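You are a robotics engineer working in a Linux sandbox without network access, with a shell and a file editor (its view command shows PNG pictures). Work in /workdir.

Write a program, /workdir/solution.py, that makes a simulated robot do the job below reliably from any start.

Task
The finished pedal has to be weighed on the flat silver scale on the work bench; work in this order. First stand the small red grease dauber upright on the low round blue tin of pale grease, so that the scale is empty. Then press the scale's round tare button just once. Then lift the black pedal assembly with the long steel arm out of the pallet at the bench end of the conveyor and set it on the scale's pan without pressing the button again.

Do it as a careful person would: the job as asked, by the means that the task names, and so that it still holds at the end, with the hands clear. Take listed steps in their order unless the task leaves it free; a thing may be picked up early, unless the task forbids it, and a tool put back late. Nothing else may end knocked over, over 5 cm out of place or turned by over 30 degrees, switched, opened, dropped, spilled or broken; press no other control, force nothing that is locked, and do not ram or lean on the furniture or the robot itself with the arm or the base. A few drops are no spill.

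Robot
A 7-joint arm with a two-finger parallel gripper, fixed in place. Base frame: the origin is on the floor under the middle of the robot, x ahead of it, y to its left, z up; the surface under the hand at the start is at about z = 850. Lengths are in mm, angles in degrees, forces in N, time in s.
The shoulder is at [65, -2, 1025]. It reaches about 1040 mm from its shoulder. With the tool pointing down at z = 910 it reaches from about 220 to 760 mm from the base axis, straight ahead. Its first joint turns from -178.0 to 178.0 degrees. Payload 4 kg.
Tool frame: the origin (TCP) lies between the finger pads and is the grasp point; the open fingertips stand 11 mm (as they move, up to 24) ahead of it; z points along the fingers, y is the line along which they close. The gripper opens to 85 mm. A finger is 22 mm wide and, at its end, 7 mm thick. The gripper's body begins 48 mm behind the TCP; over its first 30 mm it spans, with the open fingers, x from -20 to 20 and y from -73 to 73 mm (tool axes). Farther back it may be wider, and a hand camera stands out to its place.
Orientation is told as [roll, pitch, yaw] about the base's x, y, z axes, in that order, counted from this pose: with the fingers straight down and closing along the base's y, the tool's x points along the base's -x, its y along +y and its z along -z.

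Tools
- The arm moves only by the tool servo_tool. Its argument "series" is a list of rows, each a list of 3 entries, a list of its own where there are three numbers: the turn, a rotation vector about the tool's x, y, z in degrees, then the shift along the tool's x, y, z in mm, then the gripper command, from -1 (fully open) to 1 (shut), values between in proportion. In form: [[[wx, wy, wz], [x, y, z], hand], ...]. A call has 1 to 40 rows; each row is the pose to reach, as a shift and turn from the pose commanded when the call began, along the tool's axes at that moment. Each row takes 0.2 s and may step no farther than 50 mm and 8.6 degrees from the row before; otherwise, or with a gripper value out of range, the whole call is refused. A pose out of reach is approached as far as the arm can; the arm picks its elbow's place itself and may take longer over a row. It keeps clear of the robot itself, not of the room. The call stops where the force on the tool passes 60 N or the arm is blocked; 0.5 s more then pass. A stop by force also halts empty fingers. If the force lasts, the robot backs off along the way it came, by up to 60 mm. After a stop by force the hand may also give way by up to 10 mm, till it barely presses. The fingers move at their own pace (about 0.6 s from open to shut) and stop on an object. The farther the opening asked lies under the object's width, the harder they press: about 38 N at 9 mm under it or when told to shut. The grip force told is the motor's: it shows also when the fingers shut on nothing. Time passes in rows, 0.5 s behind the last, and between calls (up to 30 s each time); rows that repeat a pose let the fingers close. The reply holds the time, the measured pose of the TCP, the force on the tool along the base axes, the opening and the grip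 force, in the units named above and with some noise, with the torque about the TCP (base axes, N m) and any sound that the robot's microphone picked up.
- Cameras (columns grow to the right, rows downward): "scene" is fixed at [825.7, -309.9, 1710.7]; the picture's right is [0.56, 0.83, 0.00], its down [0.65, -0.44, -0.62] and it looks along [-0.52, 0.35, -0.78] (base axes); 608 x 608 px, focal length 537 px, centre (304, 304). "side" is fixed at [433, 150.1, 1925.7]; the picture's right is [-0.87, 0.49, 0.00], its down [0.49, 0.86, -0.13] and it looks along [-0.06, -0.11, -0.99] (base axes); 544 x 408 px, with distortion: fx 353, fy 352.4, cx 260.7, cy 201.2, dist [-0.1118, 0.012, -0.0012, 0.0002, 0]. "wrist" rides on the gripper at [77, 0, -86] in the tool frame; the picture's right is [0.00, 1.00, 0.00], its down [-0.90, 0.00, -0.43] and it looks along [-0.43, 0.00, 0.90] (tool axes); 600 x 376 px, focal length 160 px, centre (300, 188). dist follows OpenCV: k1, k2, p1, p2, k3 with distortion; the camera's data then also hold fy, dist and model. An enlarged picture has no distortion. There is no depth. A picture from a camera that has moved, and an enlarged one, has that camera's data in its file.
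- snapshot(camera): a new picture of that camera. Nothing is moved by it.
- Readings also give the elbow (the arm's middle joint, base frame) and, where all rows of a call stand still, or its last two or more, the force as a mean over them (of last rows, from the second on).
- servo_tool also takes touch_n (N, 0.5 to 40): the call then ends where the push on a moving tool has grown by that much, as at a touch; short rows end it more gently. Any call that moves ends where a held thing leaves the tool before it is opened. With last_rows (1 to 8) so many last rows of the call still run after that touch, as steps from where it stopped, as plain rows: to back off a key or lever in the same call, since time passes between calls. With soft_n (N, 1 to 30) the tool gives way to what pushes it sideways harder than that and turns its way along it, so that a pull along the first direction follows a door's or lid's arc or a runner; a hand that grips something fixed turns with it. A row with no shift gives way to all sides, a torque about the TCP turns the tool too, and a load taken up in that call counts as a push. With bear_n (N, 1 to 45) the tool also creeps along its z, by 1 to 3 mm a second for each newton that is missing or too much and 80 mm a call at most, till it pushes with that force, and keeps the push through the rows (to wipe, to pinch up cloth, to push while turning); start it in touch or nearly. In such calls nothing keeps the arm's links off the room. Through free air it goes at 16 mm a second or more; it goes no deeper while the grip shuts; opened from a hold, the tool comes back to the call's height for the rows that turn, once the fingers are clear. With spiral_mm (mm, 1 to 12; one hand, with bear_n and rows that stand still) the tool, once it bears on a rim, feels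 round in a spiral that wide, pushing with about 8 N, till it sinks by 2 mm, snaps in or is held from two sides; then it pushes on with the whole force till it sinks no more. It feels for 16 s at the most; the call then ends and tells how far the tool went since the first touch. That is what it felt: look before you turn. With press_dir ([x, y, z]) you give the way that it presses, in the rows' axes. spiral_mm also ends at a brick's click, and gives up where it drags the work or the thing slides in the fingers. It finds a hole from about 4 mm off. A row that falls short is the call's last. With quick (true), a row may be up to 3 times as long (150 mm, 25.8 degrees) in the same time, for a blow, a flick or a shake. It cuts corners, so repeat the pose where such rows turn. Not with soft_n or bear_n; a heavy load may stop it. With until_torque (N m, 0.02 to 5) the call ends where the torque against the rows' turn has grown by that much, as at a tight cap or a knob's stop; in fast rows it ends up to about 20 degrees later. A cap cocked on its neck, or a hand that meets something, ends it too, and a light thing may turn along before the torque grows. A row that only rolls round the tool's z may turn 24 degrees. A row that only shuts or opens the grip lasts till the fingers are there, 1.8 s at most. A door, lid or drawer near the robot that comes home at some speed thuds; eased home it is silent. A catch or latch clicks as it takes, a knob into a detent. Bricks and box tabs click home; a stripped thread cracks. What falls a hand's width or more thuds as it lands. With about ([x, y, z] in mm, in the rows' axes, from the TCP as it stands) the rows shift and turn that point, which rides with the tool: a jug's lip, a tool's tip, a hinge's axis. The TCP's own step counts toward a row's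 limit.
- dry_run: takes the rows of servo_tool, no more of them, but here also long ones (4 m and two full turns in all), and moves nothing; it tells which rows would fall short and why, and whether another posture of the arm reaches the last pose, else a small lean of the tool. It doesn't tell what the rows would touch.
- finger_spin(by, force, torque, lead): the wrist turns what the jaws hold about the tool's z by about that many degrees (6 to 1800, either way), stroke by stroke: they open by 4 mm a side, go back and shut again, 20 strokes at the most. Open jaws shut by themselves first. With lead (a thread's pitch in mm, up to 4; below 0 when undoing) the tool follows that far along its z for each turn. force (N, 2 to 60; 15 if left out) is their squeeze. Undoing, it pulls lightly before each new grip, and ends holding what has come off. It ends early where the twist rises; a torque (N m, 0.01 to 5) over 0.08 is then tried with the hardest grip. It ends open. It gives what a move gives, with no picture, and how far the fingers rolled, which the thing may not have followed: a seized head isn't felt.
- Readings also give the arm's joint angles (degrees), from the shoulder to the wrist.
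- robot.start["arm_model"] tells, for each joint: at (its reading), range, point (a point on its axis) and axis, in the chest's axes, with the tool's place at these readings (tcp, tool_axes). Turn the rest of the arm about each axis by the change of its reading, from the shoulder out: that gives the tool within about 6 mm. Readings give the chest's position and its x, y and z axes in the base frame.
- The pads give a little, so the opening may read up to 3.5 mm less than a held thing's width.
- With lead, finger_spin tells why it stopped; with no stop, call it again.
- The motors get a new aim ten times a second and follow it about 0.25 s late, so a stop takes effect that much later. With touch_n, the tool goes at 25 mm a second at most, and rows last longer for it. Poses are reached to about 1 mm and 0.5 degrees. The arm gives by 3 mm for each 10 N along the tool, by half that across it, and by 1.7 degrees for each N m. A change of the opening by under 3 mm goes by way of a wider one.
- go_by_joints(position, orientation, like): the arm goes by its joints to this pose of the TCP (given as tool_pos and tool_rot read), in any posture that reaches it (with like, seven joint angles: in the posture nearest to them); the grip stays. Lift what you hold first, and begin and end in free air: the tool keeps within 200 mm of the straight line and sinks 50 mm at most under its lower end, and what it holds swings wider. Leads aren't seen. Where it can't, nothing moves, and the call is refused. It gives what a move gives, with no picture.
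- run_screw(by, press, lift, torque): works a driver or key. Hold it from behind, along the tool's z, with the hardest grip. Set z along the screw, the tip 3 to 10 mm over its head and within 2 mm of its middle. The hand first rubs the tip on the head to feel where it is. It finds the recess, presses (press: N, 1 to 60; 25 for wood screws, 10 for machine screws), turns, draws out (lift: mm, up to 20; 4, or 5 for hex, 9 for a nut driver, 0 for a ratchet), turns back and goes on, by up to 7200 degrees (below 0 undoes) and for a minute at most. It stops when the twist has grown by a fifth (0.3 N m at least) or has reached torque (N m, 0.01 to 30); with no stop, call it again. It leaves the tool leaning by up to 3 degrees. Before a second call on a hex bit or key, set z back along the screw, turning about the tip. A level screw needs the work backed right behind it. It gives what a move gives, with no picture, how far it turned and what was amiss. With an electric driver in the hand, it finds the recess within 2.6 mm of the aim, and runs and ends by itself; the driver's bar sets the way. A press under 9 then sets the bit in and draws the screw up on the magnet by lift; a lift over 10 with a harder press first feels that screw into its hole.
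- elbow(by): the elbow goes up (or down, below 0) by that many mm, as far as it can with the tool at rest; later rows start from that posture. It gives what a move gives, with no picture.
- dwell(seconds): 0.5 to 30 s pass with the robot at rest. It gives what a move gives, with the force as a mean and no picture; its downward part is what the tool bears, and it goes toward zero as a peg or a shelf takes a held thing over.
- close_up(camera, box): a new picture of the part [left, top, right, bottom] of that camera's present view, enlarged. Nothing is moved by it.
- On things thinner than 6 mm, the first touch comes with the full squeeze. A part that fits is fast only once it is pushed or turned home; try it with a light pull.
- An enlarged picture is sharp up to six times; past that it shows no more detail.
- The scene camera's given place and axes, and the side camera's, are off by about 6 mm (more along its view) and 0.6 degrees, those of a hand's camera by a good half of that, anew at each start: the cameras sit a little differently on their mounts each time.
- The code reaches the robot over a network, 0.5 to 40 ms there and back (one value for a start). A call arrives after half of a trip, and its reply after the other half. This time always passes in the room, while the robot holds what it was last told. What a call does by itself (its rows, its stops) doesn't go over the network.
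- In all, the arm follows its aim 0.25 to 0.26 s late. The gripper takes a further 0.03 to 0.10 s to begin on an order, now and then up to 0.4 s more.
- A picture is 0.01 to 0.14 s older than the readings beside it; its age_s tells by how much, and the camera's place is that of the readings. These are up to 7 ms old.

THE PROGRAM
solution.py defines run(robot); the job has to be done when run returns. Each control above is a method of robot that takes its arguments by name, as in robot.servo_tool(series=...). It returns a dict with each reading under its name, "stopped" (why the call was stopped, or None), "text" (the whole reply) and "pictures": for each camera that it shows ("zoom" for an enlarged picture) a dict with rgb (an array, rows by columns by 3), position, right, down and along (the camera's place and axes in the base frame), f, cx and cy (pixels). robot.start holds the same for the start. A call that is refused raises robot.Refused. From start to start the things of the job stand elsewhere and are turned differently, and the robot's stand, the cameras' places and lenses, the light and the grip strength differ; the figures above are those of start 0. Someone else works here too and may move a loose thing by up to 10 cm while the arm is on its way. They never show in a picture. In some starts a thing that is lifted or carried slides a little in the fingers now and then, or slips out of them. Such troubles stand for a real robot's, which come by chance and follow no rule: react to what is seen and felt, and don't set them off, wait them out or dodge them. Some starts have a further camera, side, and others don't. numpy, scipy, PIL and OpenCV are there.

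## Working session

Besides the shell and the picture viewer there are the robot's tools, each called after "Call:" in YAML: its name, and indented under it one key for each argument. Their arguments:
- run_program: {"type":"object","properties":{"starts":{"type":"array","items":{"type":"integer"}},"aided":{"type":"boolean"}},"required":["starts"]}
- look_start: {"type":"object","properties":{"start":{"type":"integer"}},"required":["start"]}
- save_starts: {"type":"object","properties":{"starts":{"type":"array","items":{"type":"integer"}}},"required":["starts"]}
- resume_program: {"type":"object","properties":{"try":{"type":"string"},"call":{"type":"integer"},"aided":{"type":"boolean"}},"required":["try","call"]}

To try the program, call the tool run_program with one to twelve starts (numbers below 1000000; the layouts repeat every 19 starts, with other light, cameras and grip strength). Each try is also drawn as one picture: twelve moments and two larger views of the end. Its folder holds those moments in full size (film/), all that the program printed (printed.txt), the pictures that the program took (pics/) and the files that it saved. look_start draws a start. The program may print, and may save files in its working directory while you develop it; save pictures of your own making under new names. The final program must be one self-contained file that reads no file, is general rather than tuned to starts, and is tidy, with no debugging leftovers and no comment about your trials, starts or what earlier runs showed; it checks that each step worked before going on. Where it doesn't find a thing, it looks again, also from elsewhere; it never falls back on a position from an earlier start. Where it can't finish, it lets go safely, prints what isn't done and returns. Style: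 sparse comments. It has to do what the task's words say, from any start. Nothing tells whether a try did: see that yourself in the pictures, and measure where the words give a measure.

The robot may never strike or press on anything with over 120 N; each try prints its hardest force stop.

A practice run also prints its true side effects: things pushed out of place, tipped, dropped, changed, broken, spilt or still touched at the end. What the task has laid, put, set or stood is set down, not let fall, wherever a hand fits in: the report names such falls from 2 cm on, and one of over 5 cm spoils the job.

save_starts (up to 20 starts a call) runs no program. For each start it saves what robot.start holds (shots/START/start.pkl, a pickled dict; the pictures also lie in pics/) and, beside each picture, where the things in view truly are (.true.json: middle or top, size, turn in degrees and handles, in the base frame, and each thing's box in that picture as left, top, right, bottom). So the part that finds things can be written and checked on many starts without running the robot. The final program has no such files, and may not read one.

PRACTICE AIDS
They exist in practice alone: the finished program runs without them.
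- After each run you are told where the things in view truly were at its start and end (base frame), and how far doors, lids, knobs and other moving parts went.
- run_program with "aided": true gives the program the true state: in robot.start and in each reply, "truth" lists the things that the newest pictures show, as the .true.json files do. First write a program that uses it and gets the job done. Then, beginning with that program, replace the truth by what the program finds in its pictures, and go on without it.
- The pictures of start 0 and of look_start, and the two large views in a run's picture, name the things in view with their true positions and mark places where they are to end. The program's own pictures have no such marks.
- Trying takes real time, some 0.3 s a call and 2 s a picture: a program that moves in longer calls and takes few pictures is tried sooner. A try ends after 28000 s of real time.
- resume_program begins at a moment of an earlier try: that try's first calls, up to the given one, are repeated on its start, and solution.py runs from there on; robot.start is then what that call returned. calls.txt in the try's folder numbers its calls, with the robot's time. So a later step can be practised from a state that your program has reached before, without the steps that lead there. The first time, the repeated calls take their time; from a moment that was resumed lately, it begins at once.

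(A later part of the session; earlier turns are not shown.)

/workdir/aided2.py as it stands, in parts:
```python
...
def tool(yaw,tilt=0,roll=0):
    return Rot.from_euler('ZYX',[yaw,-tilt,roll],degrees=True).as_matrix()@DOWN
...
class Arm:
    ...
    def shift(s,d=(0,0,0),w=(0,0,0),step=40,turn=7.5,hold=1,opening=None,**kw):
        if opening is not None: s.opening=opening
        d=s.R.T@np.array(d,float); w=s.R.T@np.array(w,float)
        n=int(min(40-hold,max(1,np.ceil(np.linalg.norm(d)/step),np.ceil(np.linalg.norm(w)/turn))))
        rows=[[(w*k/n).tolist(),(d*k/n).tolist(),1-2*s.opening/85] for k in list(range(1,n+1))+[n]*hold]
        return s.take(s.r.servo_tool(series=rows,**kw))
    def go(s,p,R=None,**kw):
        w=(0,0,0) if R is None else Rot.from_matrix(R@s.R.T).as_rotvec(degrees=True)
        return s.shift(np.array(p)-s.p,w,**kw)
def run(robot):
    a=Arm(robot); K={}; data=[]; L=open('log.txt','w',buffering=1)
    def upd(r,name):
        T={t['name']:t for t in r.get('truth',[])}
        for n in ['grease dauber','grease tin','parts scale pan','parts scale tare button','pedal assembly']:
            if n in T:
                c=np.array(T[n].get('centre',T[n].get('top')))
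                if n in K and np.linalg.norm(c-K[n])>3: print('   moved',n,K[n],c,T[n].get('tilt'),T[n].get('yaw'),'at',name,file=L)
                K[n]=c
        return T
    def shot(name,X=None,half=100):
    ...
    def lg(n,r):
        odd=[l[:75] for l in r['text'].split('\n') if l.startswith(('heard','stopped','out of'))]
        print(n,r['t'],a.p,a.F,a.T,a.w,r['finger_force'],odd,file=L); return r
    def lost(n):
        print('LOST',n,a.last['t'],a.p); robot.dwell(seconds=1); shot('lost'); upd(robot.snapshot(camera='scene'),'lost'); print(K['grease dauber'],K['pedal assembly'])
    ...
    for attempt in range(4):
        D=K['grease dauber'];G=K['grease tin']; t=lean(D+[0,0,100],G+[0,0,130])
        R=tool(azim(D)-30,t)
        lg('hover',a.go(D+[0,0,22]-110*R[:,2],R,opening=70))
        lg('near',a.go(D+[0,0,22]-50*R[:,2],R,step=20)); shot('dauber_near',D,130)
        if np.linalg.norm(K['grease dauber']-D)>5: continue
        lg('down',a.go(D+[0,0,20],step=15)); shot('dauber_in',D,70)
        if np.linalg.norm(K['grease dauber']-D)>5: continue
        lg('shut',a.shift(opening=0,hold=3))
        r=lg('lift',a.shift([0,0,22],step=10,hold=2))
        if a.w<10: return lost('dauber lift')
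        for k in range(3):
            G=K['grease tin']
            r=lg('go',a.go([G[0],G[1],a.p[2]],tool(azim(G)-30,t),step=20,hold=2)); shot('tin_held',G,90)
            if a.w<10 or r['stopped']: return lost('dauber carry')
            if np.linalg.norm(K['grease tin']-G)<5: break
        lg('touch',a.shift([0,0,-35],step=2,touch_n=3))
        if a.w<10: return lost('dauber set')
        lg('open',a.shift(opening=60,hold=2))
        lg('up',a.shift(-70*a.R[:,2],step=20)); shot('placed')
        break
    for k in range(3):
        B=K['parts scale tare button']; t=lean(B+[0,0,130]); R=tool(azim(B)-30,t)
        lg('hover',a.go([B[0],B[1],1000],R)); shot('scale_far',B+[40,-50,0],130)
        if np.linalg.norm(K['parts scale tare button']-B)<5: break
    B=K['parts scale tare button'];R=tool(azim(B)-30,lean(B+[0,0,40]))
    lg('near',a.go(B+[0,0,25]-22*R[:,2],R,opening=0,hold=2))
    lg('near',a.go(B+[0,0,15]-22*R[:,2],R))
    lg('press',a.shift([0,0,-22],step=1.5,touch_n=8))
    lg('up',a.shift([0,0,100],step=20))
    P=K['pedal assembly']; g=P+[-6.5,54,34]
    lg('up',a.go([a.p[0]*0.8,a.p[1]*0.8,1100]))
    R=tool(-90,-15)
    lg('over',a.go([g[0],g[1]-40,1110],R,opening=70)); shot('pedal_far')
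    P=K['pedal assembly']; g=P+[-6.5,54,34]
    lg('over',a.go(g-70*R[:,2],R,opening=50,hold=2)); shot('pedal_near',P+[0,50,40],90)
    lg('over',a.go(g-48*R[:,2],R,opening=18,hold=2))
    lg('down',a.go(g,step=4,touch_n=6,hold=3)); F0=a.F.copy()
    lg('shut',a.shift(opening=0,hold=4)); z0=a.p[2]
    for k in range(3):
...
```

View /workdir/v/m.png

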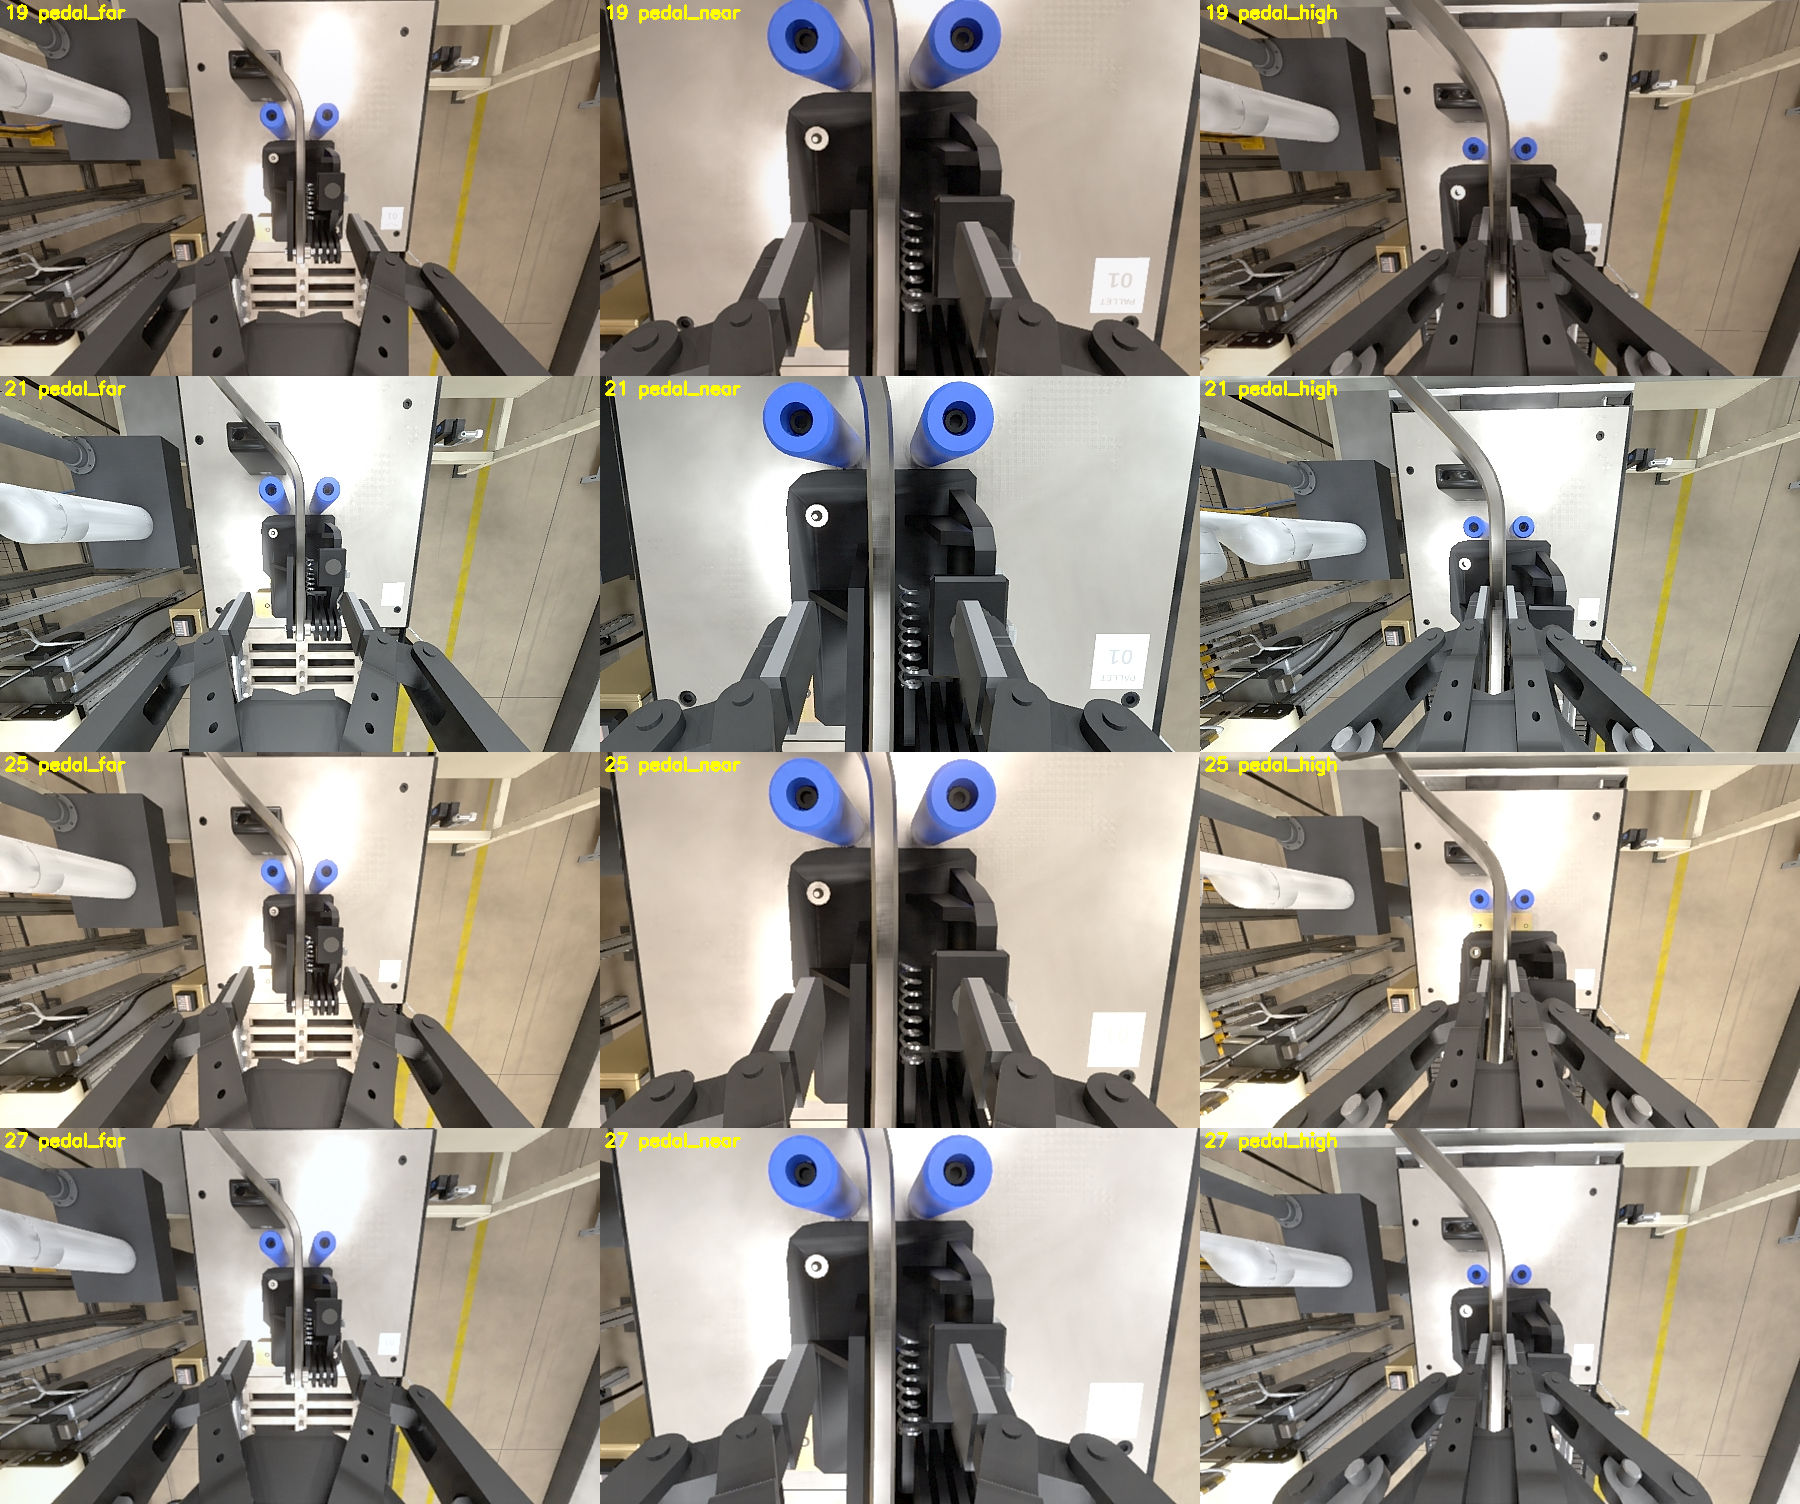

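```bash
cd /workdir && sed -n '1,/^def run/p' aided2.py | head -n -1 > base2.py && cat > exp.py <<'E'
def run(robot):
    a=Arm(robot); a.opening=50; L=open('log.txt','w',buffering=1)
    T={t['name']:t for t in robot.snapshot(camera='wrist')['truth']}
    P=np.array(T['pedal assembly']['centre']); O=P*[1,1,0]
    def lg(n,r):
        odd=[l[:45] for l in r['text'].split('\n') if l.startswith(('heard','stopped','out of'))]
        T={t['name']:t for t in r.get('truth',[])}
        e=Rot.from_matrix(a.R@tool(-90,-15).T).as_rotvec(degrees=True)
        print(n,(a.p-O).round(1),e.round(1),a.F.round(1),a.T,a.w,np.array(T['pedal assembly']['centre'])-P if 'pedal assembly' in T else '',odd or '',file=L); return r
    for dx,dyaw,roll in [(3,1.5,0.8),(-3,-1.5,0.8),(0,0,1.2)]:
        print('==',dx,dyaw,roll,file=L)
        R=tool(-90+dyaw,-15); g=P+[-6.8+dx,70,34]
        a.go(g+[0,0,50],R,opening=36,hold=2)
        lg('down',a.go(g,R,step=5,touch_n=8,hold=2))
        lg('shut',a.shift(opening=0,hold=8,soft_n=1))
        lg('still',a.shift(hold=3)); x=a.p.copy(); R1=a.R.copy()
        lg('open',a.shift(opening=15,hold=3))
        lg('slide',a.go(x+[0,-16,0],R1,step=3,touch_n=10,hold=3))
        lg('shut',a.shift(opening=0,hold=8,soft_n=1))
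        lg('still',a.shift(hold=3))
        lg('take',a.shift([0.6*roll,0,7],[0,roll,0],step=2,hold=3))
        lg('rise',a.shift([0,0,4],step=1,hold=3,soft_n=1))
        lg('rise',a.shift([0,0,4],step=1,hold=3,soft_n=1))
        lg('back',a.shift([0,0,-15],step=1,hold=3,soft_n=1))
        lg('open',a.shift(opening=15,hold=3))
        lg('up',a.shift([0,0,50],step=5))
E
cat base2.py exp.py > solution.py
```

```text
(no output)
```

Call:
resume_program:
  try: "013_start23"
  call: 26
  aided: true

```text
start 23: the program ran to its end; ended at 129 s after 43 calls; force stops 0; side effects: none; picture: runs/014_start23/film.png
truly, at the start (base frame, mm): grease dauber middle [401.0, 510.0, 903.0], turned -19.0 degrees; grease tin middle [199.0, 532.0, 862.0], turned 86.0 degrees; parts scale tare button middle [313.0, 566.0, 869.0], slid to -0.0 (shut 0.0, open 2.0); pedal assembly middle [525.0, -98.0, 955.0], turned 180.0 degrees; parts scale pan top [368.0, 462.0, 868.0], turned -180.0 degrees; parts bin middle [30.0, 540.0, 885.0], turned -180.0 degrees; cap screw middle [19.0, 521.0, 859.0], turned 98.0 degrees; cap screw middle [65.0, 541.0, 859.0], turned -12.0 degrees; cap screw middle [31.0, 564.0, 859.0], turned 112.0 degrees; line direction switch middle [-125.0, 550.0, 947.0], turned to -40.0 degrees (shut -40.0, open 40.0); cap screw middle [42.0, 579.0, 859.0], turned -70.0 degrees; cap screw middle [-4.0, 583.0, 859.0], turned 4.0 degrees; cap screw middle [47.0, 603.0, 859.0], turned -82.0 degrees; far belt button middle [-125.0, 635.0, 943.0], slid to -0.0 (shut 0.0, open 4.0); ram switch middle [-220.0, 550.0, 947.0], turned to -40.0 degrees (shut -40.0, open 40.0); parts scale middle [368.0, 480.0, 859.0], turned -180.0 degrees
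truly, at the end (base frame, mm): grease dauber middle [199.0, 530.0, 909.0], turned 1.0 degrees; grease tin middle [199.0, 532.0, 862.0], turned 86.0 degrees; parts scale tare button middle [313.0, 566.0, 869.0], slid to -0.0 (shut 0.0, open 2.0); pedal assembly middle [525.0, -98.0, 955.0], turned -180.0 degrees; parts scale pan top [368.0, 462.0, 868.0], turned 180.0 degrees; pedal arm middle [472.0, 34.0, 992.0], turned to -0.0 degrees (shut 0.0, open 13.0); fixture pallet middle [535.0, 0.0, 921.0], turned -180.0 degrees; black block middle [457.0, 97.0, 918.0], turned -180.0 degrees
truly, parts that move: parts scale tare button slides from 0 (shut) to 2 (open) mm: -0 at the start, -0 to 1.6 on the way, -0 at the end; line direction switch turns from -40 (shut) to 40 (open) degrees: -40 at the start, -40 to -40 on the way, -40 at the end; far belt button slides from 0 (shut) to 4 (open) mm: -0 at the start, -0 to -0 on the way, -0 at the end; ram switch turns from -40 (shut) to 40 (open) degrees: -40 at the start, -40 to -40 on the way, -40 at the end; pedal arm turns from 0 (shut) to 13 (open) degrees: -0 at the start, -0 to -0 on the way, -0 at the end
```

```bash
cd /workdir && cat $(ls -d runs/* | tail -1)/log.txt
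```

```text
== 3 1.5 0.8
down [ -4.   73.2 992.3] [ 0.5 -0.2  1.7] [-2.2  0.8 -0.6] [0.   0.07 0.02] 35.7 [0. 0. 0.] ['stopped in row 11: the force on the tool chan']
shut [ -7.   72.2 992.9] [0.1 0.3 0.2] [-0.7 -1.3  0.1] [-0.15 -0.14 -0.16] 11.9 [0. 0. 0.] 
still [ -7.   72.2 993. ] [0.1 0.3 0.2] [ 0.2 -0.4 -0.7] [ 0.03  0.   -0.07] 11.9 [0. 0. 0.] 
open [ -6.8  72.5 991.8] [0.1 0.3 0.2] [-0.2  0.   0.1] [ 0.   -0.01 -0.04] 15.0 [0. 0. 0.] 
slide [ -6.5  55.7 995.2] [0.1 0.3 0.2] [0.1 0.1 0.1] [-0.01  0.    0.02] 15.0 [0. 0. 0.] 
shut [ -6.9  55.8 995.2] [0.1 0.3 0.2] [-0.6  0.2  0.6] [0.11 0.12 0.05] 11.8 [0. 0. 0.] 
still [ -6.9  55.8 995.2] [0.1 0.3 0.2] [-0.1  0.2  0.4] [-0.12 -0.12 -0.13] 11.8 [0. 0. 0.] 
take [ -6.3  55.8 997.8] [0.2 0.9 0.1] [  0.5  -0.2 -14.1] [ 0.04 -0.17  0.02] 11.8 [0. 0. 2.] 
rise [ -6.8  55.6 995.2] [0.1 0.2 0.1] [-1.4  1.2 -9.1] [-0.2   0.15 -0.07] 11.8 [0. 0. 0.] 
rise [ -6.9  55.6 995.2] [-0.   0.3  0.1] [-1.9 -0.2 -2.3] [-0.09 -0.01  0.07] 11.8 [0. 0. 0.] 
back [ -6.8  55.4 995. ] [0.5 0.6 0.1] [ 4.7 -1.1  6.8] [ 0.02 -0.2   0.04] 11.8 [0. 0. 0.] 
open [ -6.9  55.4 994.9] [0.5 0.6 0.1] [-0.9  0.1  0.1] [-0.01  0.    0.02] 15.2 [0. 0. 0.] 
up [  -9.2   57.  1044.5] [0.7 1.3 0.1] [-0.6  0.3 -0.3] [ 0.01  0.01 -0.05] 15.2 [0. 0. 0.] 
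== -3 -1.5 0.8
down [-11.   69.7 988.9] [ 0.1 -0.3 -1.4] [-2.6 -0.4  2.5] [ 0.   -0.03 -0.03] 35.2 [0. 0. 0.] 
shut [ -7.3  69.8 988.6] [-0.1 -0.2 -0.3] [1.7 0.2 0.2] [ 0.09 -0.2   0.07] 12.3 [0. 0. 0.] 
still [ -7.3  69.8 988.6] [-0.1 -0.2 -0.2] [-0.  -0.   0.5] [-0.01 -0.27  0.04] 12.3 [0. 0. 0.] 
open [ -7.3  69.8 988.6] [-0.1 -0.2 -0.2] [ 0.3 -0.1  0.1] [-0.03 -0.02  0.01] 14.4 [0. 0. 0.] 
slide [ -7.5  53.2 988.3] [-0.1 -0.2 -0.2] [-0.3 -0.4  0.1] [0.01 0.01 0.  ] 14.7 [0. 0. 0.] 
shut [ -7.3  53.1 988.3] [-0.1 -0.2 -0.1] [0.6 0.  0.5] [-0.03 -0.2   0.  ] 11.8 [0. 0. 0.] 
still [ -7.3  53.1 988.3] [-0.1 -0.2 -0.1] [-0.   0.2  0.3] [0.03 0.03 0.03] 11.8 [0. 0. 0.] 
take [ -7.   53.4 991.1] [-0.3  0.3 -0. ] [ -1.2   0.1 -14.9] [ 0.03 -0.03  0.04] 11.8 [0. 0. 3.] 
rise [ -7.1  53.4 988.1] [-0.2  0.  -0. ] [-0.2  0.  -9.4] [-0.1   0.04  0.06] 11.8 [0. 0. 0.] 
rise [ -7.1  53.4 988.1] [-0.3  0.1  0. ] [-0.9 -0.1 -1.9] [-0.05 -0.17 -0.09] 11.8 [0. 0. 0.] 
back [ -7.3  53.4 988. ] [-0.1 -0.4 -0.1] [ 2.4 -1.2  9.2] [ 0.1  -0.23  0.1 ] 11.8 [0. 0. 0.] 
open [ -7.2  53.3 988. ] [-0.1 -0.3 -0.1] [-0.1 -0.2 -0. ] [-0.01  0.    0.02] 14.8 [0. 0. 0.] 
up [  -8.8   55.7 1036.6] [-0.1 -0.3 -0.1] [0.  0.3 0.5] [-0.02  0.   -0.02] 14.8 [0. 0. 0.] 
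== 0 0 1.2
down [  -5.4   68.8 1003.3] [-0.2  0.1 -0.2] [-1.6 -0.1  0.9] [0.03 0.01 0.02] 36.6 [0. 0. 0.] ['stopped in row 10: the force on the tool chan']
shut [  -6.7   69.1 1003.3] [-0.2  0.2 -0. ] [-0.9 -0.4  0.2] [ 0.1  -0.22  0.02] 12.2 [0. 0. 0.] 
still [  -6.7   69.1 1003.3] [-0.2  0.2 -0. ] [-0.2 -0.5 -0.2] [-0.08 -0.28 -0.03] 12.2 [0. 0. 0.] 
open [  -6.7   69.2 1003.6] [-0.2  0.2 -0. ] [-0.1 -0.  -0.4] [-0.02 -0.01  0.01] 14.7 [0. 0. 0.] 
slide [  -6.3   53.  1003.8] [-0.2  0.2 -0. ] [-0.   0.3  0.2] [ 0.01  0.01 -0.04] 14.7 [0. 0. 0.] 
shut [  -6.8   53.  1003.8] [-0.2  0.1 -0.1] [-1.1 -0.2  0.5] [ 0.06  0.11 -0.04] 12.0 [0. 0. 0.] 
still [  -6.8   53.  1003.8] [-0.2  0.1 -0.1] [-0.2 -0.2  0.7] [0.01 0.24 0.02] 12.0 [0. 0. 0.] 
take [  -6.1   53.2 1006.5] [-0.2  1.1  0.1] [  1.2  -1.4 -15.2] [-0.08 -0.22  0.01] 12.0 [0. 0. 3.] 
rise [  -6.8   52.6 1004.1] [0.4 0.4 0.1] [-2.   0.6 -9.7] [-0.18 -0.19 -0.15] 12.0 [0. 0. 0.] 
rise [  -6.9   52.8 1004.2] [-0.1  0.   0. ] [-1.1 -0.1 -2.3] [-0.03 -0.26 -0.04] 12.0 [0. 0. 0.] 
back [  -6.7   52.7 1004. ] [0.3 0.6 0.1] [ 1.9 -0.9  7.8] [-0.03 -0.5   0.04] 12.0 [0. 0. 0.] 
open [  -8.    54.3 1002.9] [0.5 1.2 0.1] [ 1.5 -0.3  0.6] [-0.03 -0.06  0.01] 14.7 [0. 0. 0.] 
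up [  -7.3   54.  1052.7] [0.5 1.2 0. ] [-0.1  0.4  0.7] [0.   0.01 0.  ] 14.7 [0. 0. 0.] 
```

```bash
cd /workdir && python3 - <<'E'
s=open('aided2.py').read()
i=s.index("    P=K['pedal assembly']; g=P+[-6.5,54,34]\n    lg('up'")
s=s[:i]+'''    P=K['pedal assembly']; g=P+[-7,54,34]
    lg('up',a.go([a.p[0]*0.8,a.p[1]*0.8,1100]))
    R=tool(-90,-15)
    lg('over',a.go([g[0],g[1]-40,1110],R,opening=85)); shot('pedal_far')
    P=K['pedal assembly']; g=P+[-7,54,34]
    lg('over',a.go(P+[-7,72,95],R,opening=85,hold=2)); shot('pedal_near')
    lg('over',a.go(P+[-7,72,80],R,opening=26,hold=2)); F0=a.F.copy()
    lg('down',a.go(P+[-7,72,55],R,step=4,touch_n=8))
    lg('centre',a.shift(opening=0,hold=7,soft_n=1)); x=a.p.copy(); R=a.R.copy()
    lg('open',a.shift(opening=15,hold=2))
    lg('slide',a.go([x[0],g[1],g[2]],R,step=3,touch_n=10,hold=1))
    lg('shut',a.shift(opening=0,hold=7,soft_n=1)); z0=a.p[2]; shot('pedal_grip'); held[0]='pedal assembly'
    lg('take',a.shift([0.5,0,7],[0,0.9,0],step=2,hold=3))
    for k in range(25):
        f=(a.F-F0)
        if a.w<5: return lost('pedal pins')
        if a.p[2]-z0>30: break
        if f[2]<-17.5:
            lg('ease',a.shift([0.5*f[0],0.3*f[1],-2],[0,np.clip((a.T[1]+0.17)*3,-.7,.7),1.7*a.T[2]],hold=3))
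        else: lg('rise',a.shift([0.4*f[0],0.3*f[1],10],step=1,hold=3,touch_n=4))
    else: print('JAM'); shot('jam'); return
    shot('pedal_free')
    r=lg('lift',a.shift([0,0,z0+70-a.p[2]],step=15,hold=3))
    if a.w<5 or r['stopped']: return lost('pedal lift')
    r=lg('lift',a.go([min(a.p[0],540),a.p[1],z0+150],step=15,hold=3))
    if a.w<5 or r['stopped']: return lost('pedal lift')
    shot('pedal_high')
    r=lg('over',a.shift([0,150,0],step=20,hold=1))
    if a.w<5 or r['stopped']: return lost('pedal over')
    r=lg('over',a.shift([0,150,0],step=20,hold=1))
    if a.w<5 or r['stopped']: return lost('pedal over')
    S=K['parts scale pan'];q=S+[-7,54-22,92]
    r=lg('carry',a.go([q[0],q[1],1010],step=20,hold=3))
    if a.w<5 or r['stopped']: return lost('pedal carry')
    shot('pedal_over')
    lg('touch',a.shift([0,0,-70],step=2,touch_n=11))
    lg('rest',a.shift(hold=3)); held[0]=None
    lg('open',a.shift(opening=15,hold=2))
    lg('up',a.shift([0,0,50],step=10)); lg('open',a.shift([0,-40,30],opening=85)); shot('end')
    print('done',K['pedal assembly']-K['parts scale pan'])
'''
s=s.replace("print(n,r['t'],a.p,a.F,a.T,a.w,r['finger_force'],odd,file=L); return r","""T={t['name']:t for t in r.get('truth',[])}.get(held[0])
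        print(n,r['t'],a.p,a.F.round(1),a.T,a.w,r['finger_force'],odd or '','REL %s %s'%((np.array(T['centre'])-a.p).round(),T['tilt']) if T else '',file=L); return r""")
s=s.replace("a=Arm(robot); K={};","a=Arm(robot); held=[None]; K={};")
s=s.replace("lg('shut',a.shift(opening=0,hold=3))\n        r=lg('lift'","held[0]='grease dauber'; lg('shut',a.shift(opening=0,hold=3))\n        r=lg('lift'")
s=s.replace("lg('open',a.shift(opening=60,hold=2))","held[0]=None; lg('open',a.shift(opening=60,hold=2))")
s=s.replace("l[:75]","l[:50]")
open('aided3.py','w').write(s)
E
cp aided3.py solution.py
```

```text
(no output)
```

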